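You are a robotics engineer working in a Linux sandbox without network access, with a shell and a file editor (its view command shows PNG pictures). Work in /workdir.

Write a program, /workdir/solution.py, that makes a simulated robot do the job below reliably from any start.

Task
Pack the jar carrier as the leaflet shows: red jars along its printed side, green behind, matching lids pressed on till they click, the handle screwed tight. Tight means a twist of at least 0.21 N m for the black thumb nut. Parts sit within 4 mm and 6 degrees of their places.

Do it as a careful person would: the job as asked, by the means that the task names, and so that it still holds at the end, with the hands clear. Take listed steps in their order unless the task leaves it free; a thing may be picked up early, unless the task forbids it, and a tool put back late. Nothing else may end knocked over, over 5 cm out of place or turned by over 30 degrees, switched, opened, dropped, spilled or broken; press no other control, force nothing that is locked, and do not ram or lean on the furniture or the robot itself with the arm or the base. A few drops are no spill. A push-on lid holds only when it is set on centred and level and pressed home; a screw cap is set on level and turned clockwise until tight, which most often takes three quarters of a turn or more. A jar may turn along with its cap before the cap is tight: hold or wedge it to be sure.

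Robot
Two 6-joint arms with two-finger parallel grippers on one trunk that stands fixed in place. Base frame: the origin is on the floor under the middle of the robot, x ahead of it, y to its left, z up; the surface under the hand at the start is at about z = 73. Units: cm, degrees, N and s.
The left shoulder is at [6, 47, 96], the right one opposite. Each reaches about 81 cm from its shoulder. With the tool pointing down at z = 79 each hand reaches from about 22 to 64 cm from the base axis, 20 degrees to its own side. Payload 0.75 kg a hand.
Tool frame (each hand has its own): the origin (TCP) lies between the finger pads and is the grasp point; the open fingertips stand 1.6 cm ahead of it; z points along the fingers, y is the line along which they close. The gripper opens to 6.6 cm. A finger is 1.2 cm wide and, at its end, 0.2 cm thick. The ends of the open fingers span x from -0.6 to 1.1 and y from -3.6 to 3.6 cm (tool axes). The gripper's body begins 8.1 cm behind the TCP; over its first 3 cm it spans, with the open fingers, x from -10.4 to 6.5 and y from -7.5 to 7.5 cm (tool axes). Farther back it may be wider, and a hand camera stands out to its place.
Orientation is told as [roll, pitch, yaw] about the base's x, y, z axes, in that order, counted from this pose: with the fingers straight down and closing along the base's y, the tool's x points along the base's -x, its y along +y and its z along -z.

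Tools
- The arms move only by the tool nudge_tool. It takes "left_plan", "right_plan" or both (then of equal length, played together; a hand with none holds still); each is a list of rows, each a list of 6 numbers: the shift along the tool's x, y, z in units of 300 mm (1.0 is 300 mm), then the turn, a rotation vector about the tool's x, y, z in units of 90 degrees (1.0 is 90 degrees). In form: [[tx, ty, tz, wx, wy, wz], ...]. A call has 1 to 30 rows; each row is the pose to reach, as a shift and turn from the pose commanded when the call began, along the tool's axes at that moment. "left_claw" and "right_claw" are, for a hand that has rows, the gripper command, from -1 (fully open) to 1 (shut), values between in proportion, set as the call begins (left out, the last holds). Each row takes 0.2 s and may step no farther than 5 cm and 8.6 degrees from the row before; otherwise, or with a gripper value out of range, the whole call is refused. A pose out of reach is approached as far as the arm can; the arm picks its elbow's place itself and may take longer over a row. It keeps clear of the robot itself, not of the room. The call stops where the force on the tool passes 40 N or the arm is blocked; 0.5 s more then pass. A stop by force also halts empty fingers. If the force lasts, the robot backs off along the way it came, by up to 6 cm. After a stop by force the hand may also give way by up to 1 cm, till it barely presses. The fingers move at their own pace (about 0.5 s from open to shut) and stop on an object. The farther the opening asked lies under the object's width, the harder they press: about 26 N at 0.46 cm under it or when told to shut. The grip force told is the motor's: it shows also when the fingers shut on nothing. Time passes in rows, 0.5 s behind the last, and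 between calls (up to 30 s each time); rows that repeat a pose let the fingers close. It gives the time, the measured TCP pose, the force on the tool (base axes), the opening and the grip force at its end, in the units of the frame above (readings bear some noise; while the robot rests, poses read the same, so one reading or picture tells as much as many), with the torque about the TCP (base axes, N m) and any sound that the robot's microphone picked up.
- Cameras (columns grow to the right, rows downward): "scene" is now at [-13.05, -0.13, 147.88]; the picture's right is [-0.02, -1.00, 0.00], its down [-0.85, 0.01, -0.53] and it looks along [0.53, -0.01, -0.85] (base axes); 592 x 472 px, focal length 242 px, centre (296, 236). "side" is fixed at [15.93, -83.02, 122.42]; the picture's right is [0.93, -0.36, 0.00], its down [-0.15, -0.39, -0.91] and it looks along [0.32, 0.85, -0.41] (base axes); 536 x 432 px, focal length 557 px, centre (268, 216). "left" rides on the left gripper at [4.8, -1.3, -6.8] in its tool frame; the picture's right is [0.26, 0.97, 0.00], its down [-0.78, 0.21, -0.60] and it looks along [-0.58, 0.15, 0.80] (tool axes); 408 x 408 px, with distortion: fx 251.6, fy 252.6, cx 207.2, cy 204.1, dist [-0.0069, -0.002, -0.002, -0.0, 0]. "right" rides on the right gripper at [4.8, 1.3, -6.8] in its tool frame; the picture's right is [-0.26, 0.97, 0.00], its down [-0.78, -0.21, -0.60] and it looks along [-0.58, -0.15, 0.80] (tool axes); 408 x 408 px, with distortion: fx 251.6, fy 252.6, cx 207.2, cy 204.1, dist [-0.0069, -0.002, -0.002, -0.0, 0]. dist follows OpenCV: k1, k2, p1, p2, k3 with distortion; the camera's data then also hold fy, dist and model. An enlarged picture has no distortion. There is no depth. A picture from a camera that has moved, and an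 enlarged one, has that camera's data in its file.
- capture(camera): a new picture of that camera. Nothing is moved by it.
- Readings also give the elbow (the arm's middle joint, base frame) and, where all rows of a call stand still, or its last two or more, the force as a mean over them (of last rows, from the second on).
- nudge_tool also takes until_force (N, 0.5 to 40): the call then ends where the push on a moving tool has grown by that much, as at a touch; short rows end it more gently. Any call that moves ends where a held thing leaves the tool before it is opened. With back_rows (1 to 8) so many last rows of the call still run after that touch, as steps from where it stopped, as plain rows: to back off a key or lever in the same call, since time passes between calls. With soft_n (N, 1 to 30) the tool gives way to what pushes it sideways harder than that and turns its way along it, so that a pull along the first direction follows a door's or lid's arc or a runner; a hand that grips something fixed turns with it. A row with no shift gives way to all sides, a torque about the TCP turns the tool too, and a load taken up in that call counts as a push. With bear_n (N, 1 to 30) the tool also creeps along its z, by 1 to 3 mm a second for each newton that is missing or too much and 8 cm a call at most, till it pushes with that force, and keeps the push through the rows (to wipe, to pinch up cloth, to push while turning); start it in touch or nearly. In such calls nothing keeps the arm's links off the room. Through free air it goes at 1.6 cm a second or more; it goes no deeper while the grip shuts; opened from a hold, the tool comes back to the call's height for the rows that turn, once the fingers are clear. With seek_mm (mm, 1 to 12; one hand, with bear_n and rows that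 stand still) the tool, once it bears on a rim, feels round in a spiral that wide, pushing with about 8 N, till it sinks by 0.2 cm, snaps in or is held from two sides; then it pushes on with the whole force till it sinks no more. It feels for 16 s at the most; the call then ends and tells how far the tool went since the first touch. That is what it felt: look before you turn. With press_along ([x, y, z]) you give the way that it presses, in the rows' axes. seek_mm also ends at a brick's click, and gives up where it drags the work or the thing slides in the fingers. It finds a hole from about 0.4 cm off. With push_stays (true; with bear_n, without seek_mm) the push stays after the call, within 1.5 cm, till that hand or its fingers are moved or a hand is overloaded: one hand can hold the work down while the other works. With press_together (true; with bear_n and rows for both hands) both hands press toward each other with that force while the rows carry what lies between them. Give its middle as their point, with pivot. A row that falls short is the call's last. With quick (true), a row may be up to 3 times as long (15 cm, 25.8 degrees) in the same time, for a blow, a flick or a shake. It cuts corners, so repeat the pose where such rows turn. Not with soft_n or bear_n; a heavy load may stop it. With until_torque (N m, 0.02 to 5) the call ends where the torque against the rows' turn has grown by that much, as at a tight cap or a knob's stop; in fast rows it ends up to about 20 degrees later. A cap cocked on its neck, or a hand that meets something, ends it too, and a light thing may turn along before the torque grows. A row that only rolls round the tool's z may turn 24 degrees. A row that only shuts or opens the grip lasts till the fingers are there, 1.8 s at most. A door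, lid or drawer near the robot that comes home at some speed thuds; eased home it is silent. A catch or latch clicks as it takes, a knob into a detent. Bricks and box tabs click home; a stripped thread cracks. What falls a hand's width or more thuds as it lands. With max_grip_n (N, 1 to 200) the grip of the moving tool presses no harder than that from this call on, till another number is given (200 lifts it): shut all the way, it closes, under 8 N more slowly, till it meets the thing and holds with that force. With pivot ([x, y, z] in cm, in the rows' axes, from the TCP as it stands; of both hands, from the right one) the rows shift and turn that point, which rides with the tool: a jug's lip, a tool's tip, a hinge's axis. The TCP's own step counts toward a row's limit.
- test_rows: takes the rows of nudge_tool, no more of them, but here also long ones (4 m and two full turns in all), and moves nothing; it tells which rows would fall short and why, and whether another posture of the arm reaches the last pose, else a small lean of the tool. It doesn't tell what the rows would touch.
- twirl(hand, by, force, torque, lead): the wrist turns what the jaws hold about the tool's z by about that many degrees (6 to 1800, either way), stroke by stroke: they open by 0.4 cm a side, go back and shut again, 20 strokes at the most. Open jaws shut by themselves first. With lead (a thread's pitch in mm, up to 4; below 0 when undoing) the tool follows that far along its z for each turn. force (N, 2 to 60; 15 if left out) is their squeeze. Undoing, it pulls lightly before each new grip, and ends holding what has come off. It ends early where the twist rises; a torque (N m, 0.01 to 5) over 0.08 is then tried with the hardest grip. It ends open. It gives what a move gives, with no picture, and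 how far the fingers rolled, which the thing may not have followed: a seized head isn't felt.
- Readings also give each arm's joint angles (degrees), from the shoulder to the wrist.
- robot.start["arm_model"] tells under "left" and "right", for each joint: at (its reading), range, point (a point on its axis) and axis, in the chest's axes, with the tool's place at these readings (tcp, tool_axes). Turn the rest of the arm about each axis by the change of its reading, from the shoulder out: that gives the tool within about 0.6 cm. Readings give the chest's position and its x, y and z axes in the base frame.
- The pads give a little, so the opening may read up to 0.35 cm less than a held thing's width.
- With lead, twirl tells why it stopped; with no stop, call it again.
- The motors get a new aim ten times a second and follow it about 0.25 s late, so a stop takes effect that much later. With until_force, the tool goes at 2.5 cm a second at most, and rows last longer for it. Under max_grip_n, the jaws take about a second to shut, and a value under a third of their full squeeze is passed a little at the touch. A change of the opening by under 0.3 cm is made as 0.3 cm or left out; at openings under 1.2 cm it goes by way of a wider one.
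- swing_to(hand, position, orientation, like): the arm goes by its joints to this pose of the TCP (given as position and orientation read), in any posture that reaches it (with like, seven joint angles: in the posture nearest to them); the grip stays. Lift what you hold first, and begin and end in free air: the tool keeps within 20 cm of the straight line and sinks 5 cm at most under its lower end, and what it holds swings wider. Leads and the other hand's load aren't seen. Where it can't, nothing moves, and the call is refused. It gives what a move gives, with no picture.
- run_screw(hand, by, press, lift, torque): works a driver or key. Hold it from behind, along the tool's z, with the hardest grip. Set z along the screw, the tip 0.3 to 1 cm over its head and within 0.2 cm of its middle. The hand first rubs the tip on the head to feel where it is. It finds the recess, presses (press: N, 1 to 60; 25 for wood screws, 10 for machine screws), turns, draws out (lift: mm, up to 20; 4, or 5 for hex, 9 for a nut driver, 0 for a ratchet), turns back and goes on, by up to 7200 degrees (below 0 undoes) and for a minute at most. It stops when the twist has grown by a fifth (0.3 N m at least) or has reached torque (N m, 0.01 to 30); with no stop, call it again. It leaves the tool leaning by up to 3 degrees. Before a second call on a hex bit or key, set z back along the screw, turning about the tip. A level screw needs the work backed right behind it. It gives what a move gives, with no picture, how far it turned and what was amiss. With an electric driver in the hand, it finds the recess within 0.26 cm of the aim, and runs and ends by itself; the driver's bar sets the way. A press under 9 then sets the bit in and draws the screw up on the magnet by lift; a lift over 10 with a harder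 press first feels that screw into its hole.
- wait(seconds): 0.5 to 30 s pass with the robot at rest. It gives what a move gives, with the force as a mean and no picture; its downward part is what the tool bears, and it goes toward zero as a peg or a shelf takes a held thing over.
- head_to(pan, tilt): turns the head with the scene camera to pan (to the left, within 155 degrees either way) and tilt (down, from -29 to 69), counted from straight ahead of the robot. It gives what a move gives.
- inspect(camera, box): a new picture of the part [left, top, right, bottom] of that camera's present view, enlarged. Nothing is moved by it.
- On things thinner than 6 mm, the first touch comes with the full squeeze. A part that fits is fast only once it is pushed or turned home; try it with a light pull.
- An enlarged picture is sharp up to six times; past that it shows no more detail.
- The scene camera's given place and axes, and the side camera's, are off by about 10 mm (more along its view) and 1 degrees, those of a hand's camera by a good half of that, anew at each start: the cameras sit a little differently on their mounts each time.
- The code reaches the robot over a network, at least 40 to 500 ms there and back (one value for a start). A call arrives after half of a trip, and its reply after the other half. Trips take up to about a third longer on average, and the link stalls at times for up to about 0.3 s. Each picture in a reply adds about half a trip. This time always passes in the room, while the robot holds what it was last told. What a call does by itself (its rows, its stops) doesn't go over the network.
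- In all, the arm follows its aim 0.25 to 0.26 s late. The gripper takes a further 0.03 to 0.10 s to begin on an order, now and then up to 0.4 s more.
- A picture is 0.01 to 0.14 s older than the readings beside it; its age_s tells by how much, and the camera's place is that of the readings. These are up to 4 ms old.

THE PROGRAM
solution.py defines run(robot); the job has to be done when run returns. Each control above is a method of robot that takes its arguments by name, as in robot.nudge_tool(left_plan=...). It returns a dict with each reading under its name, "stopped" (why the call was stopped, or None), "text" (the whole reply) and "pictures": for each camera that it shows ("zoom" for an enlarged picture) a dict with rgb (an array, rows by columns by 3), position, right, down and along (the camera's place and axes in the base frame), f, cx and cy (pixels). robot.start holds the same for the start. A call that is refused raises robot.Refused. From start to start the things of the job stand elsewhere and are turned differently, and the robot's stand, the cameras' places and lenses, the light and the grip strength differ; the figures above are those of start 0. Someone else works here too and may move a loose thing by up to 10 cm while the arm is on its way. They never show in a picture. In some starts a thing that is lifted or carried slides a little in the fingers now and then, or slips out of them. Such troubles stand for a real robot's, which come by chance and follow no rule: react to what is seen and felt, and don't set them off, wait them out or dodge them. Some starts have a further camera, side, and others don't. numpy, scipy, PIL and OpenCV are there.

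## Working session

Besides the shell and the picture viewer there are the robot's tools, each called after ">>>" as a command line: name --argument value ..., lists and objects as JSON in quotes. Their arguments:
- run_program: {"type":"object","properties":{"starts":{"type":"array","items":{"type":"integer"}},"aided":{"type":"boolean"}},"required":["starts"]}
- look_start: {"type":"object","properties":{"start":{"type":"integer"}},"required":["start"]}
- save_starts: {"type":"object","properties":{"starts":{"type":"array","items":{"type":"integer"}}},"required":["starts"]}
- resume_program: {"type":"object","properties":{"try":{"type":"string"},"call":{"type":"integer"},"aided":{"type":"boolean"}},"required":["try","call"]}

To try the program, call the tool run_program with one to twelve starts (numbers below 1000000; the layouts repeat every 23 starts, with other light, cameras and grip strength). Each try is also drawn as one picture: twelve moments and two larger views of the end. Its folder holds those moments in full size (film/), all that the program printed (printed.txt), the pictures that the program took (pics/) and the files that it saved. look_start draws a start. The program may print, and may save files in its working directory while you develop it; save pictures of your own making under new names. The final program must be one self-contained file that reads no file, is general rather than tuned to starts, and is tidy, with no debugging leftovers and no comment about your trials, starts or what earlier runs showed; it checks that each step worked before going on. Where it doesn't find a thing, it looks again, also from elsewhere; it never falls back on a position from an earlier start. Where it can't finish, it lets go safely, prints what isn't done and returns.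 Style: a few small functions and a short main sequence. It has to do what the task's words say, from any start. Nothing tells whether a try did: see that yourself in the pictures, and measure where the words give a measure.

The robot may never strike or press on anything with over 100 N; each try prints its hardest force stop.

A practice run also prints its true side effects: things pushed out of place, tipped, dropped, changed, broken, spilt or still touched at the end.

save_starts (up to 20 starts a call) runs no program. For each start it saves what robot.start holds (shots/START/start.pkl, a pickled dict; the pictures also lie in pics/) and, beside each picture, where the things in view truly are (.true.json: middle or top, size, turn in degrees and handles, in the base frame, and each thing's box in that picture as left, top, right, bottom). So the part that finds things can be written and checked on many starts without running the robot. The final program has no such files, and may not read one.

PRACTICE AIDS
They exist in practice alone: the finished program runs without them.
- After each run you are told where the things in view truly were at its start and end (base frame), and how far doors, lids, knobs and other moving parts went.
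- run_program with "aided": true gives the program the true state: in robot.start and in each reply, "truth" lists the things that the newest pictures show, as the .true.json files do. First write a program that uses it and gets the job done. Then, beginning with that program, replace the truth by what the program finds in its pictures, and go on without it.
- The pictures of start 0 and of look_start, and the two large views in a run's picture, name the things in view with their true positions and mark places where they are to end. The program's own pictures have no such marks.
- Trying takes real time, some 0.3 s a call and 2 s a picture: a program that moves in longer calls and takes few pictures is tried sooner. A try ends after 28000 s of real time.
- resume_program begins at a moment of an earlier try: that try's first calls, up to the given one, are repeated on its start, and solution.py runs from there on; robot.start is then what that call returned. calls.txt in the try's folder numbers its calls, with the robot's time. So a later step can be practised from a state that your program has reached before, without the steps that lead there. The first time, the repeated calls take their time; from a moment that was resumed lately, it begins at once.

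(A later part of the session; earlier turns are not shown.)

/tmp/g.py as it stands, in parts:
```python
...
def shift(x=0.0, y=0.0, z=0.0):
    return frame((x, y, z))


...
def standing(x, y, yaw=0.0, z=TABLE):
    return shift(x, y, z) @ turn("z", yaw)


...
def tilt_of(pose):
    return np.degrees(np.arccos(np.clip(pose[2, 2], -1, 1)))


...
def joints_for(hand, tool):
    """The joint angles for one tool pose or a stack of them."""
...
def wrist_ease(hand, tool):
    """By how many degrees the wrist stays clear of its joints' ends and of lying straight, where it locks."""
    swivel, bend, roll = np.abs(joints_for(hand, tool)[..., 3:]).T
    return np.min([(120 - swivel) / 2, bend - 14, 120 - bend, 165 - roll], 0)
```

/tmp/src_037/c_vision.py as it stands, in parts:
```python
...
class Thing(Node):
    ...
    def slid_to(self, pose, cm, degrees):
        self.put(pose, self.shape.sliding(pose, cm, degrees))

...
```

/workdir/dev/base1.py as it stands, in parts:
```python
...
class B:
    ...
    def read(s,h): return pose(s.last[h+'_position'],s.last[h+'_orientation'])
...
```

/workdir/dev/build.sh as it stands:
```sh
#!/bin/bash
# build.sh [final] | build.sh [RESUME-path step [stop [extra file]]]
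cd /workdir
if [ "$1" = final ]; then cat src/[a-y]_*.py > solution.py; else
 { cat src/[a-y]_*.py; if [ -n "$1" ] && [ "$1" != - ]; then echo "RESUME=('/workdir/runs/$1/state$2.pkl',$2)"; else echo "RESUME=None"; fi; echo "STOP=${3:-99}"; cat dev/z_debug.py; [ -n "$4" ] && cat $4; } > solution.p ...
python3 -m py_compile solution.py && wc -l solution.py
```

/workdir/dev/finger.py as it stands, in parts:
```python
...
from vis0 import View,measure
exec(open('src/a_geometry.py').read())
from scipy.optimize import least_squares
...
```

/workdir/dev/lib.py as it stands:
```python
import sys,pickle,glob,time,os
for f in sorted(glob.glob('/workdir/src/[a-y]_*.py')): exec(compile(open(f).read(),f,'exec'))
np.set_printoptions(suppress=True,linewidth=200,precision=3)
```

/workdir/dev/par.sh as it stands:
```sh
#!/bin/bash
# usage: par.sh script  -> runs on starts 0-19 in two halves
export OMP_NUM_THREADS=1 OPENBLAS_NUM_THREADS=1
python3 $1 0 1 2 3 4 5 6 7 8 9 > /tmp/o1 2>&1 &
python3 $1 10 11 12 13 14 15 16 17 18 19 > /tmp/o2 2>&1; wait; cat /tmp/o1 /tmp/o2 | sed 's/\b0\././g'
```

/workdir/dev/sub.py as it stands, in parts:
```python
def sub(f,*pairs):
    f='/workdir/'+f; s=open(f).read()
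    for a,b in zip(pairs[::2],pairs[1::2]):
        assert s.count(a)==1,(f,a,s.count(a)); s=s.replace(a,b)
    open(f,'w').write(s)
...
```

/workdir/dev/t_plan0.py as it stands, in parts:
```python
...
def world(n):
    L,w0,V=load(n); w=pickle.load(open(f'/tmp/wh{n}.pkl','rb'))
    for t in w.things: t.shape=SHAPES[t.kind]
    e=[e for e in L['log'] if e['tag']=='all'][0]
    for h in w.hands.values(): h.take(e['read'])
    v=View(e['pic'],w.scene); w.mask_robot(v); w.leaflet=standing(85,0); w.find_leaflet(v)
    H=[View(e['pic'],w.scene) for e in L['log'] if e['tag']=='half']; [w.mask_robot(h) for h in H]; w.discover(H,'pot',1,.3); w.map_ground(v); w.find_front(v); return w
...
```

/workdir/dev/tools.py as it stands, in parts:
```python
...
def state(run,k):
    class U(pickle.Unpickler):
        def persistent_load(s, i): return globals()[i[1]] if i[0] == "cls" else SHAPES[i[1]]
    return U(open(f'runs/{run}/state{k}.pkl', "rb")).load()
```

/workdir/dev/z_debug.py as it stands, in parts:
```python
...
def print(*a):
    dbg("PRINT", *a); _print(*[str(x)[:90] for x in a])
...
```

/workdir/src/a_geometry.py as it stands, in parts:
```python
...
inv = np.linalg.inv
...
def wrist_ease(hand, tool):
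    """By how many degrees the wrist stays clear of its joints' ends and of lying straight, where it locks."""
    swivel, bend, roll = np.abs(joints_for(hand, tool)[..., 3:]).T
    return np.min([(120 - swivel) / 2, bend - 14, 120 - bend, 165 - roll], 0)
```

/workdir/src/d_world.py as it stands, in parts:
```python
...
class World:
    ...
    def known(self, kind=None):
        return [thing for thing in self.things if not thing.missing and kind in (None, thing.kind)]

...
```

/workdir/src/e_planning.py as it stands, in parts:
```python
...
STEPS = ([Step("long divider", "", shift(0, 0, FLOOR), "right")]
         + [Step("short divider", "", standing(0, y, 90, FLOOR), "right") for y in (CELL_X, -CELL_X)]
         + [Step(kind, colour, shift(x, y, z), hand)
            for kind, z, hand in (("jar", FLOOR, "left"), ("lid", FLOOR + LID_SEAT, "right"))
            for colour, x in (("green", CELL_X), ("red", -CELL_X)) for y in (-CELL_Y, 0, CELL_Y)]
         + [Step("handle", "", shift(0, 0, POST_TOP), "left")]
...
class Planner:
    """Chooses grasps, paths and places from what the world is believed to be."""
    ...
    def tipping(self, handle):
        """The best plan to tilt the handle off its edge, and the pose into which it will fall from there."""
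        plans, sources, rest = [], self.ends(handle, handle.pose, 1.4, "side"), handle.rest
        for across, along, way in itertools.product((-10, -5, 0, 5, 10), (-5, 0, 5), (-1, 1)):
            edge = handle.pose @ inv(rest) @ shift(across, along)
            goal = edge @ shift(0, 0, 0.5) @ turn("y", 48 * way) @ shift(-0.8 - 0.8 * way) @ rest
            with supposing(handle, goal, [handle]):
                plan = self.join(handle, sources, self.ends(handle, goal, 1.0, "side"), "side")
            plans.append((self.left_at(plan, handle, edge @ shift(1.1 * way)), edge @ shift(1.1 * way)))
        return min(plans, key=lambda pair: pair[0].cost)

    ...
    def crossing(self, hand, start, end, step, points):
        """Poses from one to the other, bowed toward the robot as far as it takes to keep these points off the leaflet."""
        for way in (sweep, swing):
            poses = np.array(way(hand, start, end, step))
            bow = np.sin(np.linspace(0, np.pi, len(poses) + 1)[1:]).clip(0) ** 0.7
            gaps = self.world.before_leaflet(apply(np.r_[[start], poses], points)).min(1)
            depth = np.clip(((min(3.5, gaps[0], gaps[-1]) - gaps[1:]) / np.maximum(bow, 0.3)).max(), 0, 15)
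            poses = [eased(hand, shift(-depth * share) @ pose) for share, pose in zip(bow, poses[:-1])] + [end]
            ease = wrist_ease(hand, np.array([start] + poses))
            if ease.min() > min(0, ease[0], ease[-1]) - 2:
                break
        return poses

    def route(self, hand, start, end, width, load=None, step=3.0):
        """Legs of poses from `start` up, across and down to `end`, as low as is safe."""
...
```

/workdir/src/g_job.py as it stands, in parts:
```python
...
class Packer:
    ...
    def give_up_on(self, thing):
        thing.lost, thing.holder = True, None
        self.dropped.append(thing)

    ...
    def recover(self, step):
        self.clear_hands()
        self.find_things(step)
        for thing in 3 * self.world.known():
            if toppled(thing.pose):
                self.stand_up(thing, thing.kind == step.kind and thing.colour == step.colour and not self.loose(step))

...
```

```bash
cd /workdir && grep -n "" runs/043_start22/log.txt | sed -n '/LAY_FLAT/,$p' | cut -c1-220 | head -70; cat dev/tools.py | head -40
```

```text
94: 554 1109.8 LAY_FLAT handle
95: 554 1109.8 PICK handle left at [56.01 12.98] cost 17.8 lean 90 tcp [-1.68  0.42  0.8 ]
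96: 555 1127.3  move l [11] to [56.89 13.17 78.8 ] lean 33 err [ 0.1   0.08 -0.48] 0.6 dq [ 0.06  1.29 -1.76  0.36  0.88 -0.55] F [-6.7, 3.2, 1.3] w 2.96
97: 556 1127.3   look#30 scene mean 0.93 n8 handle 0.99 d[-0.   -0.01 -0.  ] 
98: 557 1127.3   look#31 left mean 0.82 n2  
99: 558 1130.9  move l [1, 2] to [56.91 13.16 77.19] lean 33 err [ 0.01  0.09 -0.23] 0.3 dq [ 0.03  0.2  -0.04  0.2  -0.08 -0.07] F [-2.9, 1.6, 1.9] w 2.96
100: 559 1130.9   look#32 left mean 0.85 n2 handle 0.87 d[-0.   -0.01  0.01] 
101: 560 1133.6  move l [2, 2] to [56.92 13.14 77.19] lean 33 err [-0.07  0.09 -0.02] 0.3 dq [ 0.03 -0.04  0.09  0.12  0.2   0.05] F [-2.1, 0.8, 1.2] w 2.96
102: 561 1133.6   look#33 left mean 0.86 n2 handle 0.82 d[-0.01 -0.02 -0.01] 
103: 562 1136.4  move l [2, 2] to [56.92 13.11 77.19] lean 33 err [-0.09  0.1  -0.01] 0.2 dq [ 0.06 -0.36  0.75 -0.05 -0.23  0.41] F [0.5, -0.8, 0.5] w 2.96
104: 563 1136.4   look#34 left mean 0.92 n2 handle 0.87 d[ 0.   -0.02 -0.01] 
105: 564 1139.0  move l [2, 2] to [56.92 13.08 77.19] lean 33 err [-0.01  0.14 -0.02] 0.4 dq [ 0.03 -0.31  0.55  0.31 -0.26 -0.02] F [-1.1, 1.4, 1.8] w 2.96
106: 565 1139.0   look#35 left mean 0.90 n2 handle 0.86 d[ 0.   -0.04 -0.  ] 
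107: 566 1141.7  move l [1, 3] to [56.93 13.04 75.77] lean 33 err [ 0.07  0.14 -0.04] 0.4 dq [ 0.07  0.31 -0.67  0.42  0.52 -0.39] F [-5.9, 2.7, 1.7] w 2.96
108: 567 1143.4  grip l (0,) w 1.5 f 26.9 F [-3.3, 1.8, 1.1]
109: 568 1147.2    TEXT nudge_tool left hand out of reach, approached as far as the arm can: row 14 (row 14: joint 6 at its end (1 is at the shoulder); short by 0.7 cm and 6.0 degrees)
110: 568 1147.2 PRINT RECOVER a pose was out of reach
111: 568 1147.2 CLEAR_HANDS
112: 568 1147.2 PUT_BACK
113: 568 1147.2 PUT_ON_TABLE [56.04 12.85 74.09]
114: 568 1147.2 BRING [56.04 12.85 74.09]
115: 569 1150.9  move l [1, 9, 1] to [56.97 13.19 77.73] lean 33 err [0.29 0.37 0.72] 0.9 dq [ 0.27 -1.32  1.09  0.51 -0.48  0.12] F [-6.0, 3.0, -0.3] w 1.5
116: 570 1150.9   look#36 scene mean 0.94 n7 handle 0.97 d[ 0.03  0.12 -0.06] tilt 88.9 
117: 571 1150.9   look#37 left mean 0.96 n1  
118: 572 1155.1  move l [2, 5] to [56.89 13.04 75.78] lean 32 err [0.34 0.17 0.52] 0.7 dq [ 0.26 -0.64  0.28  0.03 -0.29  0.13] F [-5.9, 3.1, 0.6] w 1.5
119: 573 1156.5  press l 3 err [0.39 0.19 0.26] 0.8 dq [ 0.26 -0.32  0.11  0.11 -0.52  0.19] F [0.2, -0.4, 0.4] T [-0.05, 0.05, -0.05] w 1.5
120: 573 1156.5 RELEASE
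121: 574 1158.0  grip l (2.5,) w 2.5 f 0.1 F [-2.8, 2.4, 0.4]
122: 575 1159.8  move l [4] to [57.14 13.26 78.3 ] lean 32 err [ 0.1   0.06 -0.1 ] 0.6 dq [-0.01  0.89 -1.74  0.56  1.1  -0.7 ] F [-0.6, 0.0, -1.8] w 2.5
123: 576 1159.8   look#38 scene mean 0.94 n8 handle 0.98 d[-0.16  0.01 -0.  ] 
124: 577 1159.8   look#39 left mean 0.84 n2  
125: 578 1164.8  move l [11] to [ 30.  38. 100.] lean 40 err [0.06 0.19 0.79] 2.1 dq [ 0.84 -1.47 -0.18 -0.54  0.27  0.96] F [3.6, -1.1, 0.3] w 2.5
126: 579 1165.9 FIND_THINGS
127: 582 1165.9   look#40 scene mean 0.94 n20 green jar 0.85 d[-0. -0.  0.]; red jar 0.91 d[-0. -0.  0.]; red jar 0.88 d[-0.01 -0.    0.  ] 
128: 582 1165.9   look#41 scene mean 0.94 n20 green jar 0.85 d[-0. -0.  0.]; red jar 0.91 d[-0. -0.  0.]; red jar 0.88 d[-0. -0.  0.] 
129: 582 1165.9 SURVEY lacking []
130: 582 1165.9 STAND_UP handle
131: 582 1165.9 LAY_FLAT handle
132: 582 1165.9 PICK handle left at [56.3  13.02] cost 18.3 lean 90 tcp [-1.68  0.42  0.8 ]
133: 583 1174.1  move l [11] to [57.18 13.22 78.79] lean 33 err [-0.77 -0.27 -0.64] 0.6 dq [-0.49 -0.74  2.8  -0.43 -1.37  0.7 ] F [-5.9, 2.6, 0.3] w 3.0
134: 584 1174.1   look#42 scene mean 0.92 n8 handle 0.97 d[ 0.02  0.02 -0.  ] 
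135: 585 1174.1   look#43 left mean 0.88 n2  
136: 586 1178.0  move l [2, 2] to [57.21 13.24 77.18] lean 33 err [-0.35 -0.17 -0.9 ] 0.5 dq [-0.31  0.6   0.49 -0.01 -0.64  0.06] F [2.1, -0.8, 0.9] w 3.0
137: 587 1178.0   look#44 left mean 0.90 n2 handle 0.84 d[ 0.03 -0.05  0.02] 
138: 588 1181.3  move l [4, 2] to [57.24 13.2  77.18] lean 33 err [ 0.06 -0.26 -0.13] 0.1 dq [-0.21  0.89 -1.55  0.14  0.53 -0.53] F [0.4, -0.1, 1.3] w 3.0
139: 589 1181.3   look#45 left mean 0.92 n2 handle 0.90 d[-0.01 -0.07 -0.  ] 
140: 590 1183.8  move l [1, 2] to [57.18 13.16 75.77] lean 33 err [-0.15  0.09 -0.23] 0.1 dq [ 0.05 -0.32  1.15 -0.24 -0.6   0.48] F [-5.8, 2.7, 0.8] w 3.0
141: 591 1185.4  grip l (0,) w 1.5 f 26.7 F [-6.2, 2.8, 1.7]
142: 592 1189.2    TEXT nudge_tool left hand out of reach, approached as far as the arm can: row 14 (row 14: joint 6 at its end (1 is at the shoulder); short by 0.7 cm and 6.0 degrees)
143: 592 1189.2 PRINT RECOVER a pose was out of reach
144: 592 1189.2 CLEAR_HANDS
145: 592 1189.2 PUT_BACK
146: 592 1189.2 PUT_ON_TABLE [56.34 12.94 74.08]
147: 592 1189.2 BRING [56.34 12.94 74.08]
148: 593 1192.8  move l [1, 9, 1] to [57.24 13.2  77.54] lean 33 err [0.47 0.23 0.92] 1.1 dq [ 0.3  -1.11  0.41  0.2  -0.35 -0.11] F [-4.1, 1.2, 0.7] w 1.5
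149: 594 1192.8   look#46 scene mean 0.93 n8 handle 0.91 d[-0.    0.05 -0.11] tilt 88.7 
150: 595 1192.8   look#47 left mean 0.87 n1  
151: 596 1197.2  move l [2, 6] to [57.01 13.19 75.51] lean 33 err [0.08 0.1  0.36] 0.5 dq [ 0.11 -0.59  0.49  0.02 -0.08  0.44] F [-4.8, 2.3, 0.6] w 1.5
152: 597 1198.6  press l 3 err [ 0.14  0.14 -0.  ] 0.4 dq [ 0.16 -0.29  0.59 -0.06 -0.6   0.38] F [5.1, -0.1, 5.5] T [0.16, 0.1, -0.21] w 1.5
153: 597 1198.6 RELEASE
154: 598 1201.0  grip l (2.5,) w 2.5 f 0.1 F [-0.4, 0.6, 0.8]
155: 599 1202.9  move l [4] to [57.14 13.34 78.3 ] lean 33 err [-0.12  0.05  0.03] 0.2 dq [-0.02 -0.26  0.42  0.09  0.07  0.05] F [7.2, -2.9, -2.3] w 2.5
156: 600 1202.9   look#48 scene mean 0.94 n8 handle 0.99 d[-0.06 -0.02 -0.  ] 
157: 601 1202.9   look#49 left mean 0.84 n2  
158: 602 1208.0  move l [11] to [ 30.  38. 100.] lean 40 err [-0.1   0.25  0.87] 1.5 dq [ 1.31 -1.39 -0.44 -0.47  1.35  0.89] F [2.6, 0.0, 0.9] w 2.5
159: 603 1209.1 FIND_THINGS
160: 606 1209.1   look#50 scene mean 0.95 n20 green jar 0.85 d[-0.  0.  0.]; red jar 0.92 d[-0. -0.  0.]; red jar 0.88 d[-0. -0.  0.] 
161: 606 1209.1   look#51 scene mean 0.95 n20 green jar 0.85 d[-0.  0.  0.]; red jar 0.92 d[-0. -0.  0.]; red jar 0.88 d[-0. -0.  0.] 
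162: 606 1209.1 SURVEY lacking []
163: 606 1209.1 STAND_UP handle
exec(open('dev/lib.py').read())
def overlay(view,w,scale=1):
    im=cv2.resize(view.rgb,None,fx=scale,fy=scale,interpolation=cv2.INTER_CUBIC); im[~cv2.resize(view.free.astype(np.uint8),None,fx=scale,fy=scale).astype(bool)]//=2
    for s in w.sights(view):
        for p in view.project(apply(s.node.pose,s.edges[:,:3])): cv2.circle(im,tuple(np.round(((p+.5)*scale-.5)*16).astype(int)),10,(0,255,255),-1,cv2.LINE_AA,4)
    return im
def errs(w,truth):
    T=np.array([t['centre'][:2] for t in truth]); K=[t['name'].split()[-1] for t in truth]
    P=np.array([t.pose[:2,3] for t in w.known()]); N=np.array([t.kind.split()[-1] for t in w.known()])
    off=np.zeros(2); c=K.index('carrier'); off=w.carrier.pose[:2,3]-T[c]
    I=[np.argmin(norm(P-t-off,axis=1)+100*(N!=k)) for t,k in zip(T,K)]
    D=P[I]-T; A=P[I]-P[I].mean(0); B=T-T.mean(0); a=np.arctan2((B[:,0]*A[:,1]-B[:,1]*A[:,0]).sum(),(A*B).sum())
    R=turn('z',np.degrees(a))[:2,:2]; res=A-B@R.T
    col=sum(w.known()[i].colour!={'smooth':'red','crunchy':'green','red':'red','green':'green'}.get(t['name'].split()[0],'') for i,t in zip(I,truth))
    return f"off {D.mean(0).round(1)} rot {np.degrees(a):.1f} worst {norm(res,axis=1).max():.2f} {K[norm(res,axis=1).argmax()]} col {col}"
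def load(n):
    L=pickle.load(open(glob.glob(f'runs/00[78]_start{n}/log.pkl')[0],'rb')); w=World(L['start'])
    E=[e for e in L['log'] if e['tag'] in('half','all')]; w.scene.base=camera_pose(E[0]['pic'])
    for h in w.hands.values(): h.take(E[0]['read'])
    V=[View(e['pic'],w.scene) for e in E]
    for v in V: w.mask_robot(v)
    return L,w,V
import json
class Fixed:
    def __init__(s,pose): s.pose=pose
def logged(run):
    """All looks of a run as (number, name, View, things, tools)."""
    pics=sorted(glob.glob(f'runs/{run}/pics/*.png'),key=lambda f:int(os.path.basename(f).split('_')[0]))
    pics=[p for p in pics if not os.path.basename(p).startswith('000_')]; out=[]
    for f in sorted(glob.glob(f'runs/{run}/o*.pkl')):
        d=pickle.load(open(f,'rb')); k=int(os.path.basename(f)[1:4]); name=f.split('_')[-1][:-4]
        if 'pic' not in d and k<4: continue
        p=pics[d.get('pic',k+2)]; pic=json.load(open(p[:-3]+'json')); pic['rgb']=cv2.imread(p)[...,::-1].copy()
        v=View(pic,Fixed(d['cam'])); v.path=p
        for n,(pose,width) in d['tools'].items():
            hulls=[apply(pose,c) for c in gripper_hulls(n,width)]
            v.free&=~v.cover(hulls[:4] if n==name else hulls,0.15 if n==name else 0.5)
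        out.append((k,name,v,d['things'],d['tools']))
    return out
def fit_dims(looks,kind,make,x0,prior=0.3,windows=(4,3,2,2)):
```

```bash
cd /workdir && export OMP_NUM_THREADS=1 OPENBLAS_NUM_THREADS=1; cat > dev/t_tip2.py <<'E'
exec(open('dev/tools.py').read())
np.set_printoptions(suppress=True, linewidth=200, precision=1)
w=state('036_start22',15)['world']; p=Planner(w); h=w.known('handle')[0]
for yaw in range(-180,180,30):
    h.slid_to(standing(56,13,yaw)@h.shape.on_side,.1,1); plan,flat=p.tipping(h)
    if plan.hand is None: print(yaw,'none'); continue
    T=shift(0,0,3)@plan.goal@plan.grasp.tool; S=plan.source@plan.grasp.tool
    h.local_old=h.local
    legs=p.route(plan.hand,S,T,1.6,None,2.5)
    Q=joints_for(plan.hand,np.array([S]+sum(legs,[])))
    print(yaw,round(plan.cost,1),plan.hand,'src',joints_for(plan.hand,S).round(),'goal',joints_for(plan.hand,T).round(),'jump',np.abs(np.diff(Q,axis=0)).max(0).round(),'ease',wrist_ease(plan.hand,np.array([S]+sum(legs,[]))).min().round(1))
    if np.abs(np.diff(Q,axis=0)).max()>40: print(Q)
E
dev/build.sh - 0 99; timeout 500 python3 dev/t_tip2.py; grep -n "def angles_for" -A14 src/d_world.py; cat dev/t_route.py
```

```text
2481 solution.py
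-180 11.3 left src [-33. -14.  28.  -0.  75.  57.] goal [-35. -34.  77.  81.  26. -15.] jump [ 0.  4.  9. 15.  9. 15.] ease 11.6
-150 9.6 left src [-34. -17.  36.  -4.  64.  28.] goal [-37. -28.  66.  66.  43. -21.] jump [0. 2. 4. 8. 5. 7.] ease 26.8
-120 9.4 left src [-35. -17.  35.   1.  64.  -6.] goal [-17. -23.  54. -52.  71.  33.] jump [2. 2. 4. 6. 3. 4.] ease 33.9
-90 9.8 left src [-38. -20.  42.  11.  57. -43.] goal [-22. -32.  74. -77.  36.  33.] jump [ 2.  2.  5. 12.  6. 11.] ease 17.6
-60 14.2 left src [-39. -11.  24.   8.  75. -71.] goal [ -21.  -40.   90. -105.   21.   43.] jump [ 2.  7. 15. 25. 12. 26.] ease 3.4
-30 1013.5 left src [-29.   1.   0. -15.  89.  91.] goal [ -22.  -36.   84. -101.   21. -163.] jump [  1.   7.  12.  21.  11. 338.] ease -7.3
[[ -29.2    0.8    0.   -15.    89.4   91. ]
 [ -29.2   -3.4    4.8  -15.    88.9   91.1]
 [ -29.2  -10.7   15.6  -15.    85.5   92. ]
 [ -29.2  -15.2   20.8  -15.1   84.8   92.2]
 [ -28.7  -20.9   33.2  -15.7   73.8   95.9]
 [ -28.1  -24.8   42.2  -17.    64.5   99.4]
 [ -27.6  -27.8   49.5  -18.9   56.1  103.3]
 [ -27.   -30.4   55.9  -21.7   48.2  107.8]
 [ -26.3  -32.6   61.7  -25.7   40.8  113.5]
 [ -25.6  -34.6   66.9  -31.6   34.1  121. ]
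 [ -24.9  -36.3   71.8  -40.4   28.1  131.3]
 [ -24.2  -37.8   76.4  -53.5   23.3  146. ]
 [ -23.4  -39.1   80.6  -71.6   20.6  165.6]
 [ -22.5  -40.2   84.7  -92.2   20.5 -172.3]
 [ -22.5  -38.3   84.5  -96.8   20.7 -167.4]
 [ -22.5  -36.4   84.2 -101.1   20.9 -162.8]]
0 13.1 left src [-30. -14.  29.  -7.  71.  62.] goal [-32. -36.  82.  99.  16. -31.] jump [ 0.  4.  9. 27.  9. 26.] ease 1.8
30 9.8 left src [-31. -21.  44.  -9.  54.  33.] goal [-41. -34.  78.  78.  37. -37.] jump [ 1.  2.  5. 11.  6.  9.] ease 20.4
60 9.4 left src [-34. -17.  36.   1.  63.  -4.] goal [-17. -23.  54. -52.  71.  33.] jump [2. 2. 4. 6. 3. 4.] ease 33.9
90 9.5 left src [-35. -17.  35.   5.  65. -37.] goal [-21. -29.  67. -66.  44.  23.] jump [2. 2. 5. 9. 6. 8.] ease 26.9
120 12.6 left src [-35. -13.  27.   0.  76. -65.] goal [-18. -37.  86. -86.  30.  26.] jump [ 2.  6. 12. 15. 11. 16.] ease 14.3
150 1007.1 left src [-30. -10.  22.  -8.  79.  92.] goal [ -21.  -48.  110. -141.   24. -120.] jump [  1.   9.  19.  51.  14. 308.] ease -10.7
[[ -29.7  -10.4   21.8   -8.2   78.8   91.9]
 [ -29.7  -12.5   22.1   -8.1   80.5   91.7]
 [ -29.7  -14.2   21.8   -8.1   82.6   91.4]
 [ -29.7  -15.7   20.8   -8.    85.    91. ]
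 [ -29.2  -24.5   39.5   -8.6   70.5   93.7]
 [ -28.6  -30.2   52.    -9.6   59.2   96.3]
 [ -28.   -34.7   62.1  -11.3   49.    99.4]
 [ -27.3  -38.5   70.9  -14.    39.6  103.5]
 [ -26.5  -41.7   78.8  -18.6   30.8  109.3]
 [ -25.7  -44.6   86.   -26.9   22.7  119. ]
 [ -24.7  -47.1   92.7  -43.8   15.8  137.2]
 [ -23.7  -49.2   97.6  -63.3   13.3  157.7]
 [ -22.5  -51.3  105.  -113.8   14.3 -149.9]
 [ -21.1  -52.9  110.6 -134.    20.5 -127.9]
 [ -21.1  -50.5  110.5 -138.1   22.1 -123.6]
 [ -21.1  -48.   110.2 -141.4   23.8 -120. ]]
51:    def angles_for(self, pose):
52-        """What the joints will read when the tool truly has this pose."""
53-        mean, angles = self.tool.belief.mean, joints_for(self.name, pose)
54-        errors = [twist(mean[node.slot]) for node in self.joints]
55-        tool = self.tool.base @ twist(lasting(self.tool.pose, pose) * mean[self.tool.slot])
56-        for _ in range(3):
57-            true = frame(shoulder(self.name))
58-            for error, axis, angle, link in zip(errors, JOINT_AXES, angles, (0,) + LINKS):
59-                true = true @ shift(link) @ turn(axis, angle) @ error
60-            angles = joints_for(self.name, pose @ inv(true @ tool) @ joint_frames(self.name, angles)[-1])
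61-        return angles
62-
63-    def hulls(self, camera):
64-        """The parts of this arm that may stand in a camera's way."""
65-        hulls = [apply(self.tool.pose, corners) for corners in gripper_hulls(self.name, self.width)]
# plays the sequence with perfect execution and checks the routes' joint paths
src=open('dev/t_plan.py').read(); exec(src[:src.index("for n in map")])
USED=[0]; _swing=swing
def swing(*a): USED[0]+=a[3]>2; return _swing(*a)
class Router(Fake):
    def __init__(s,w): super().__init__(w); s.at={h:tool_at(*PARKS[h]) for h in SIDE}; s.notes=[]
    def goto(s,hand,pose,width,load=None):
        if norm(s.at[hand]-pose)<1e-6: return
        USED[0]=0; legs=s.planner.route(hand,s.at[hand],pose,width,None,2.5 if load else 4.0)
        P=np.array([s.at[hand]]+[p for l in legs for p in l]); q=joints_for(hand,P); ease=wrist_ease(hand,P).min(); jump=np.abs(np.diff(q,axis=0)).max()
        st=off_stand(apply(P,gripper_points(hand,round(width,1))[0])).min()
        if USED[0] or ease<-2 or jump>35 or q[:,2].max()>129 or st<0: s.notes.append(f"{'SWING ' if USED[0] else ''}{hand[0]} {P[0,:3,3].round()}>{P[-1,:3,3].round()} ease {ease:.0f} jump {jump:.0f} elbow {q[:,2].max():.0f} top {P[:,2,3].max():.0f} stand {st:.1f}")
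        s.at[hand]=pose
    def visit(s,plan,pose,h):
        s.goto(OTHER[plan.hand],tool_at(*PARKS[OTHER[plan.hand]]),6.6); s.goto(plan.hand,within_reach(plan.hand,shift(0,0,h)@pose@plan.grasp.tool),min(6.6,plan.grasp.width+1.4))
    def pick(s,arm,thing,plan): s.visit(plan,plan.source,thing.top-(plan.source@plan.grasp.tool)[2,3]+TIP+2); super().pick(arm,thing,plan)
    def put_on_table(s,arm,goal): s.visit(s.plan,goal,3); super().put_on_table(arm,goal)
    def insert(s,arm,step): s.visit(s.plan,s.plan.goal,ENTRIES[step.kind]+2.5); super().insert(arm,step)
    def home(s):
        for h in SIDE: s.goto(h,tool_at(*PARKS[h]),6.6)
if __name__=='__main__':
  for n in map(int,sys.argv[1:]):
    f=Router(world(n)); t0=time.time()
    try:
        for number,step in enumerate(STEPS):
            if number in (0,1,3): f.draw_carrier(STEPS[number:])
            f.pack(STEPS[number:])
        f.home()
    except Trouble as e: f.notes.append('FAIL '+str(e))
    print(n,*f.notes,round(time.time()-t0),'s',sep=' | ',flush=True)
```

```bash
cd /workdir && export OMP_NUM_THREADS=1 OPENBLAS_NUM_THREADS=1; sed -i 's/range(-180,180,30)/list(range(-55,-5,6))+list(range(125,175,6))/; s/    if np.abs(np.diff(Q,axis=0)).max()>40: print(Q)//' dev/t_tip2.py; timeout 500 python3 dev/t_tip2.py
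```

```text
-55 1004.9 left src [-41. -11.  26.  22.  72. -82.] goal [ -23.  -45.  105. -171.   22.  102.] jump [  3.   8.  16. 171.  13. 171.] ease -25.6
-49 1011.4 left src [-34.   0.   0.  -0.  90. -75.] goal [-23. -34.  78. -87.  19.  15.] jump [ 1.  9. 15. 21. 11. 22.] ease 5.1
-43 1013.0 left src [-34.   0.   0.  -0.  90. -81.] goal [ -25.  -36.   82. -100.   14.   23.] jump [ 1.  9. 15. 31. 11. 32.] ease -0.5
-37 1013.5 left src [-32.   0.   0.  -8.  90.  95.] goal [ -23.  -36.   82.  -97.   18. -163.] jump [  1.   9.  14.  23.  11. 336.] ease -8.7
-31 1013.2 left src [ -43.    2.    0.   26.   93. -102.] goal [-43. -44. 105. 109.  38. 147.] jump [  0.   9.  17.  33.  12. 320.] ease -1.8
-25 1012.4 left src [ -39.    1.    0.   15.   93. -104.] goal [-38. -36.  84.  95.  24. 165.] jump [  0.   8.  13.  24.  11. 335.] ease -7.8
-19 1011.4 left src [ -36.    0.    0.    8.   92. -107.] goal [-37. -37.  86.  98.  21. 159.] jump [  0.   7.  13.  28.  11. 331.] ease -3.3
-13 17.8 left src [-23. -12.  32. -35.  68.  92.] goal [ -20.  -36.   89. -115.   30. -158.] jump [  0.   4.   9.  26.   8. 330.] ease -1.5
-7 15.2 left src [ -30.  -11.   23.    0.   78. -113.] goal [-39. -38.  86.  94.  23. 153.] jump [  1.   6.  13.  38.  11. 320.] ease 1.2
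125 12.9 left src [-36. -12.  26.   0.  77. -71.] goal [-20. -39.  89. -95.  25.  31.] jump [ 2.  6. 13. 18. 12. 19.] ease 9.2
131 14.2 left src [-36. -12.  24.   0.  77. -77.] goal [-25. -35.  81. -93.  17.  19.] jump [ 1.  5. 12. 24. 11. 25.] ease 3.5
137 17.5 left src [-43. -11.  26.  28.  76. -97.] goal [-37. -34.  83. 109.  24. 164.] jump [  1.   5.  10.  25.   9. 333.] ease -6.8
143 1013.5 left src [-32.  -8.  18.  -8.  81.  97.] goal [ -23.  -36.   82.  -97.   18. -163.] jump [  1.   5.  12.  23.  11. 336.] ease -8.7
149 1013.2 left src [ -43.    2.    0.   26.   93. -102.] goal [-43. -44. 105. 109.  38. 147.] jump [  0.   8.  17.  33.  12. 320.] ease -1.8
155 15.6 left src [-27. -12.  27. -22.  75.  93.] goal [ -22.  -36.   85. -104.   24. -163.] jump [  1.   5.  11.  25.  10. 333.] ease -5.8
161 15.9 left src [-27. -14.  32. -29.  70.  91.] goal [ -24.  -36.   87. -112.   26. -159.] jump [  0.   4.   9.  24.   9. 333.] ease -1.9
167 13.8 left src [ -33.  -13.   27.    0.   76. -110.] goal [-39. -37.  85.  97.  19. 154.] jump [  1.   5.  11.  39.  10. 319.] ease 4.3
173 13.2 left src [ -33.  -14.   28.    0.   76. -116.] goal [-41. -36.  83.  88.  25. 158.] jump [  1.   4.  10.  34.  10. 324.] ease 0.9
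```

```bash
cd /workdir && export OMP_NUM_THREADS=1 OPENBLAS_NUM_THREADS=1; python3 - <<'E'
exec(open('dev/sub.py').read())
sub('src/e_planning.py','''        for across, along, way in itertools.product((-10, -5, 0, 5, 10), (-5, 0, 5), (-1, 1)):
            edge = handle.pose @ inv(rest) @ shift(across, along)
''','''        for across, along, yaw, way in itertools.product((-10, -5, 0, 5, 10), (-5, 0, 5), (-35, 0, 35), (-1, 1)):
            edge = handle.pose @ inv(rest) @ standing(across, along, yaw, 0)
''','''            ease = wrist_ease(hand, np.array([start] + poses))
            if ease.min() > min(0, ease[0], ease[-1]) - 2:
''','''            path = np.array([start] + poses)
            ease, steps = wrist_ease(hand, path), np.diff(joints_for(hand, path), axis=0)
            if ease.min() > min(0, ease[0], ease[-1]) - 2 and np.abs(steps).max() < 90:
''')
sub('src/a_geometry.py','120 - bend, 165 - roll], 0)','120 - bend, (175 - roll) * np.sin(np.radians(bend)) - 10], 0)')
E
grep -n "def standing" -A3 src/a_geometry.py; dev/build.sh - 0 99; sed -i 's/list(range(-55,-5,6))+list(range(125,175,6))/range(-90,90,12)/' dev/t_tip2.py; time timeout 560 python3 dev/t_tip2.py
```

```text
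43:def standing(x, y, yaw=0.0, z=TABLE):
44-    return shift(x, y, z) @ turn("z", yaw)
45-
46-
2482 solution.py
-90 9.8 left src [-38. -20.  42.  11.  57. -43.] goal [-39. -23.  55.  59.  59. -31.] jump [0. 2. 2. 6. 2. 3.] ease 30.5
-78 10.2 left src [-39. -17.  36.  13.  62. -56.] goal [-41. -20.  49.  54.  70. -35.] jump [0. 2. 2. 5. 2. 3.] ease 32.9
-66 10.4 left src [-39. -14.  30.  14.  68. -68.] goal [-20. -28.  65. -67.  47.  31.] jump [ 2.  3.  7. 12.  9. 14.] ease 22.8
-54 11.6 left src [-41. -11.  25.  22.  72. -83.] goal [-24. -34.  80. -91.  29.  45.] jump [ 2.  5. 11. 26. 12. 27.] ease 4.7
-42 1009.5 left src [-34.   0.   0.   0.  90. -82.] goal [-19. -36.  83. -75.  41.  27.] jump [ 2.  9. 15. 12. 12. 15.] ease 21.4
-30 1009.5 left src [-34.   0.   0.   0.  90.  86.] goal [-41. -33.  75.  75.  33. -17.] jump [ 1.  8. 11. 14. 11. 16.] ease 16.7
-18 14.0 left src [-25. -11.  23. -15.  76.  86.] goal [-35. -34.  79.  90.  24. -35.] jump [ 1.  5. 11. 24. 12. 25.] ease 5.0
-6 11.0 left src [-27. -15.  33. -15.  68.  74.] goal [-43. -36.  84.  82.  37. -42.] jump [ 2.  4.  9. 18. 10. 19.] ease 11.5
6 10.2 left src [-32. -11.  23.  -7.  73.  54.] goal [-19. -25.  58. -46.  81.  44.] jump [1. 3. 7. 5. 3. 2.] ease 37.1
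18 9.9 left src [-32. -13.  28.  -5.  69.  42.] goal [-17. -23.  54. -50.  76.  37.] jump [2. 2. 6. 5. 3. 2.] ease 35.1
30 9.8 left src [-31. -21.  44.  -9.  54.  33.] goal [-41. -34.  78.  78.  37. -37.] jump [ 1.  2.  5. 11.  6.  9.] ease 20.4
42 9.4 left src [-33. -16.  34.  -2.  65.  16.] goal [-39. -27.  63.  61.  54. -26.] jump [1. 2. 5. 7. 4. 5.] ease 29.4
54 9.4 left src [-33. -17.  35.  -0.  64.   3.] goal [-20. -28.  66. -65.  45.  23.] jump [1. 2. 5. 8. 3. 4.] ease 27.3
66 9.3 left src [-34. -17.  36.   2.  63. -11.] goal [-40. -37.  85.  75.  42. -37.] jump [ 1.  3.  8. 10.  4.  6.] ease 22.5
78 9.5 left src [-36. -23.  48.   8.  51. -28.] goal [-43. -37.  87.  75.  47. -47.] jump [1. 2. 5. 8. 2. 4.] ease 22.7
real	2m25.533s
user	2m20.044s
sys	0m3.010s
```

```bash
cd /workdir && export OMP_NUM_THREADS=1 OPENBLAS_NUM_THREADS=1; python3 dev/smoke.py 9 | tail -3; timeout 560 dev/par.sh dev/t_route.py; dev/build.sh 036_start22 15 16 dev/x_edge.py
```

```text
The carrier is packed.
calls 498 sim 492.0 real 59
0 | l [34. 27. 78.]>[ 30.  38. 100.] ease 18 jump 14 elbow 130 top 100 stand 9.8 | 32 | s
1 | l [35. 21. 78.]>[ 30.  38. 100.] ease 12 jump 14 elbow 130 top 100 stand 10.1 | l [ 30.  38. 100.]>[42. 27. 83.] ease 4 jump 32 elbow 129 top 100 stand 15.5 | l [69. 30. 83.]>[49. 28. 82.] ease 1 jump 37 elbow 103 top 85 stand 20.2 | l [37.  6. 86.]>[ 30.  38. 100.] ease 10 jump 26 elbow 129 top 100 stand 11.7 | 32 | s
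2 | l [35. 28. 78.]>[ 30.  38. 100.] ease 19 jump 10 elbow 130 top 100 stand 10.1 | 31 | s
3 | l [ 30.  38. 100.]>[35.  7. 78.] ease 15 jump 22 elbow 129 top 100 stand 10.8 | r [ 36. -16.  78.]>[ 30. -38. 100.] ease 18 jump 14 elbow 129 top 100 stand 11.4 | r [ 30. -38. 100.]>[ 36. -16.  78.] ease 18 jump 11 elbow 129 top 100 stand 10.8 | 39 | s
4 | l [36.  5. 86.]>[ 30.  38. 100.] ease 7 jump 34 elbow 130 top 100 stand 10.3 | 29 | s
5 | 39 | s
6 | 26 | s
7 | r [ 36. -36.  78.]>[ 30. -38. 100.] ease 15 jump 17 elbow 130 top 100 stand 11.8 | l [34. 27. 78.]>[ 30.  38. 100.] ease 18 jump 14 elbow 130 top 100 stand 9.8 | r [ 30. -38. 100.]>[ 36. -36.  78.] ease 16 jump 17 elbow 129 top 100 stand 11.9 | 27 | s
8 | r [ 36. -19.  78.]>[ 30. -38. 100.] ease 18 jump 14 elbow 129 top 100 stand 11.4 | r [ 30. -38. 100.]>[ 36. -19.  78.] ease 16 jump 20 elbow 129 top 100 stand 11.6 | 30 | s
9 | 26 | s
10 | 29 | s
11 | 35 | s
12 | l [33. 19. 78.]>[ 30.  38. 100.] ease 21 jump 16 elbow 129 top 100 stand 8.8 | 30 | s
13 | l [ 30.  38. 100.]>[38. 36. 83.] ease 9 jump 24 elbow 130 top 100 stand 13.7 | l [34. -9. 78.]>[ 30.  38. 100.] ease 0 jump 33 elbow 131 top 100 stand 4.8 | r [ 30. -38. 100.]>[35. -9. 78.] ease 23 jump 13 elbow 129 top 100 stand 10.3 | 54 | s
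14 | l [34. 16. 78.]>[ 30.  38. 100.] ease 13 jump 28 elbow 130 top 100 stand 9.0 | r [ 30. -38. 100.]>[ 34. -31.  78.] ease 17 jump 18 elbow 130 top 100 stand 9.7 | 27 | s
15 | r [36.  1. 78.]>[ 30. -38. 100.] ease 13 jump 11 elbow 129 top 100 stand 10.4 | r [36.  1. 78.]>[ 30. -38. 100.] ease 10 jump 11 elbow 129 top 100 stand 9.8 | r [36.  1. 78.]>[ 30. -38. 100.] ease 14 jump 12 elbow 129 top 100 stand 10.1 | 42 | s
16 | l [ 30.  38. 100.]>[34.  3. 78.] ease 19 jump 13 elbow 129 top 100 stand 9.8 | l [35. 27. 78.]>[ 30.  38. 100.] ease 18 jump 13 elbow 130 top 100 stand 10.6 | l [37.  5. 86.]>[ 30.  38. 100.] ease 10 jump 31 elbow 129 top 100 stand 11.7 | r [ 30. -38. 100.]>[ 36. -34.  78.] ease 17 jump 17 elbow 129 top 100 stand 11.6 | 25 | s
17 | r [ 30. -38. 100.]>[35. -2. 78.] ease 19 jump 15 elbow 129 top 100 stand 10.2 | r [ 36. -19.  78.]>[ 30. -38. 100.] ease 18 jump 14 elbow 129 top 100 stand 11.4 | l [71. 21. 83.]>[45. 23. 82.] ease -1 jump 44 elbow 109 top 86 stand 16.4 | r [ 30. -38. 100.]>[ 36. -19.  78.] ease 16 jump 24 elbow 129 top 100 stand 11.9 | 30 | s
18 | 34 | s
19 | l [34. 19. 78.]>[ 30.  38. 100.] ease 12 jump 13 elbow 130 top 100 stand 9.2 | 32 | s
2504 solution.py
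```

>>> resume_program --try "036_start22" --call 482 --aided true

```text
start 22: the program ran to its end; ended at 1489 s after 274 calls; force stops 0; side effects: none; picture: runs/044_start22/film.png
truly, at the start (base frame, cm): jar carrier middle [54.4, -0.1, 80.5], turned -89.0 degrees; long divider middle [44.8, -26.5, 75.4], turned -107.0 degrees; short divider middle [38.1, -24.4, 75.4], turned -107.0 degrees; short divider middle [41.5, -25.5, 75.4], turned -107.0 degrees; smooth paste jar middle [42.7, 9.8, 76.4], turned -87.0 degrees; smooth paste jar middle [51.5, 16.1, 76.4], turned -94.0 degrees; smooth paste jar middle [62.8, 17.0, 76.4], turned -97.0 degrees; crunchy paste jar middle [43.2, 20.2, 76.4], turned -57.0 degrees; crunchy paste jar middle [54.5, 24.3, 76.4], turned -89.0 degrees; crunchy paste jar middle [64.1, 24.7, 76.4], turned -77.0 degrees; carrier handle middle [51.1, 30.4, 73.8], turned 0.0 degrees; red jar lid middle [54.7, -19.1, 73.7], turned -96.0 degrees; red jar lid middle [54.0, -26.6, 73.7], turned -90.0 degrees; red jar lid middle [54.6, -36.0, 73.7], turned -165.0 degrees; green jar lid middle [63.0, -18.3, 73.7], turned -87.0 degrees; green jar lid middle [70.1, -28.4, 73.7], turned -94.0 degrees
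truly, at the end (base frame, cm): jar carrier middle [41.3, -1.0, 80.5], turned -88.0 degrees; long divider middle [41.4, -1.0, 75.6], turned -88.0 degrees; short divider middle [41.3, 2.3, 75.6], turned -179.0 degrees; short divider middle [41.5, -4.3, 75.6], turned -178.0 degrees; smooth paste jar middle [38.3, -1.1, 77.2], turned -99.0 degrees; smooth paste jar middle [38.4, -7.9, 77.2], turned -91.0 degrees; smooth paste jar middle [37.8, 5.5, 77.2], turned -79.0 degrees; crunchy paste jar middle [44.6, -0.9, 77.2], turned -84.0 degrees; crunchy paste jar middle [44.9, -7.5, 77.2], turned -161.0 degrees; crunchy paste jar middle [44.5, 5.7, 77.2], turned -98.0 degrees; carrier handle middle [41.3, -0.9, 85.6], turned -88.0 degrees; red jar lid middle [38.3, -1.1, 80.3], turned -78.0 degrees; red jar lid middle [38.4, -7.9, 80.3], turned -163.0 degrees; red jar lid middle [37.8, 5.5, 80.3], turned -56.0 degrees; green jar lid middle [44.6, -0.9, 80.3], turned -24.0 degrees; green jar lid middle [44.5, 5.7, 80.3], turned -47.0 degrees
trial 0 [0]
INJECT no pose
trial 1 [0]
trial 2 [0]
INJECT no pose
trial 3 [0]
trial 4 [0]
INJECT no pose
trial 5 [0]
trial 6 [0]
INJECT no pose
trial 7 [0]
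trial 8 [0]
INJECT no pose
trial 9 [0]
trial 10 [0]
INJECT no pose
trial 11 [0]
SystemError: STOP
calls 756 sim 1487.9 real 934
```

```bash
cd /workdir && sed -n '84,94p' runs/043_start22/log.txt | cut -c1-200; grep -n "def resumed" -B3 -A32 dev/z_debug.py
```

```text
 548 1102.6  move l [2, 16] to [58.76 11.97 80.2 ] lean 44 err [-0.18  0.39 -0.55] 1.3 dq [ 0.15  0.23  0.23 -1.39  0.48  0.63] F [3.4, -3.3, -2.2] w 2.1
 549 1104.4  grip l (6.6,) w 6.56 f 0.1 F [2.0, -1.6, -1.8]
 550 1106.1  move l [3] to [56.09 12.75 83.06] lean 44 err [ 0.18  0.23 -0.25] 0.5 dq [ 0.3   0.36 -0.34 -1.    0.17  1.34] F [2.7, -2.5, -1.6] w 6.56
 550 1106.1 CLEAR_HANDS
 551 1109.8  move l [1, 10] to [ 30.  38. 100.] lean 40 err [-0.35 -0.07  0.22] 1.3 dq [-0.71 -1.48  0.31  0.98 -0.29 -0.77] F [1.6, -0.6, 0.2] w 6.56
 551 1109.8 FIND_THINGS
 554 1109.8   look#28 scene mean 0.95 n19 green jar 0.85 d[-0. -0.  0.]; red jar 0.91 d[-0. -0.  0.]; red jar 0.88 d[-0. -0.  0.] 
 554 1109.8   look#29 scene mean 0.95 n20 green jar 0.83 d[-0. -0.  0.]; red jar 0.91 d[-0. -0.  0.]; red jar 0.88 d[-0. -0.  0.] 
 554 1109.8 SURVEY lacking []
 554 1109.8 STAND_UP handle
 554 1109.8 LAY_FLAT handle
110-    except Exception:
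111-        dbg(' / '.join(l.strip() for l in traceback.format_exc().split(chr(10)) if 'in new' not in l and 'r = old' not in l and '~~' not in l and '^^' not in l)[-700:]); print(traceback.format_exc().strip().split(chr(10))[-1][-200:])
112-    print("calls", DBG["calls"], "sim", DBG["t"], "real", round(time.time() - t0))
113:def resumed(p, k):
114-    for t in p.world.things: vars(t).setdefault("twist", 0.0)
115-    for a in p.arms.values(): vars(a).setdefault("adrift", False)
116-    if not p.world.known("pot"): p.clear_hands(); p.find_things(STEPS[k])
117-    for stage in STAGES:
118-        for number in stage:
119-            if number >= k: p.achieve(number)
120-        if stage[-1] >= k:
121-            for number in p.inspect(sorted({*SHORTS, *stage})): p.achieve(number)
```

```bash
cd /workdir && cat > dev/x_edge2.py <<'E'
_resumed = resumed
def resumed(p, k):
    for t in p.world.things: vars(t).setdefault("twist", 0.0)
    h = p.world.known("handle")[0]; p.homes[h] = (None, h.pose); p.give_up_on(h)
    for attempt in range(3):
        try: p.recover(STEPS[k]); break
        except Trouble as t: print("RECOVER", t)
    print("tilt", [round(tilt_of(h.pose)) for h in p.world.known("handle")])
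    _resumed(p, k)
E
dev/build.sh 036_start22 15 16 dev/x_edge2.py; sed -n '549,553p' runs/043_start22/calls.txt | cut -c1-150
```

```text
2491 solution.py
549 1104.4 s nudge_tool
550 1106.1 s nudge_tool
551 1109.8 s nudge_tool
552 1110.2 s inspect
553 1110.7 s inspect
```

>>> resume_program --try "043_start22" --call 551 --aided true

```text
start 22: the program ran to its end; ended at 1212 s after 50 calls; force stops 0; side effects: none; picture: runs/045_start22/film.png
truly, at the start (base frame, cm): jar carrier middle [54.4, -0.1, 80.5], turned -89.0 degrees; long divider middle [44.8, -26.5, 75.4], turned -107.0 degrees; short divider middle [38.1, -24.4, 75.4], turned -107.0 degrees; short divider middle [41.5, -25.5, 75.4], turned -107.0 degrees; smooth paste jar middle [42.7, 9.8, 76.4], turned -87.0 degrees; smooth paste jar middle [51.5, 16.1, 76.4], turned -94.0 degrees; smooth paste jar middle [62.8, 17.0, 76.4], turned -97.0 degrees; crunchy paste jar middle [43.2, 20.2, 76.4], turned -57.0 degrees; crunchy paste jar middle [54.5, 24.3, 76.4], turned -89.0 degrees; crunchy paste jar middle [64.1, 24.7, 76.4], turned -77.0 degrees; carrier handle middle [51.1, 30.4, 73.8], turned 0.0 degrees; red jar lid middle [54.7, -19.1, 73.7], turned -96.0 degrees; red jar lid middle [54.0, -26.6, 73.7], turned -90.0 degrees; red jar lid middle [54.6, -36.0, 73.7], turned -165.0 degrees; green jar lid middle [63.0, -18.3, 73.7], turned -87.0 degrees; green jar lid middle [70.1, -28.4, 73.7], turned -94.0 degrees
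truly, at the end (base frame, cm): jar carrier middle [41.3, -1.0, 80.5], turned -88.0 degrees; long divider middle [41.4, -1.0, 75.6], turned -88.0 degrees; short divider middle [41.3, 2.3, 75.6], turned -179.0 degrees; short divider middle [41.6, -4.3, 75.6], turned -178.0 degrees; smooth paste jar middle [38.3, -1.1, 77.2], turned -99.0 degrees; smooth paste jar middle [38.4, -7.9, 77.2], turned -91.0 degrees; smooth paste jar middle [37.8, 5.5, 77.2], turned -79.0 degrees; crunchy paste jar middle [44.6, -0.9, 77.2], turned -84.0 degrees; crunchy paste jar middle [44.9, -7.5, 77.2], turned -161.0 degrees; crunchy paste jar middle [44.5, 5.7, 77.2], turned -98.0 degrees; carrier handle middle [41.4, -1.0, 85.6], turned -88.0 degrees; red jar lid middle [38.3, -1.1, 80.3], turned -78.0 degrees; red jar lid middle [38.4, -7.9, 80.3], turned -163.0 degrees; red jar lid middle [37.8, 5.5, 80.3], turned -56.0 degrees; green jar lid middle [44.6, -0.9, 80.3], turned -24.0 degrees; green jar lid middle [44.5, 5.7, 80.3], turned -46.0 degrees
tilt [0]
SystemError: STOP
calls 532 sim 1211.2 real 203
```

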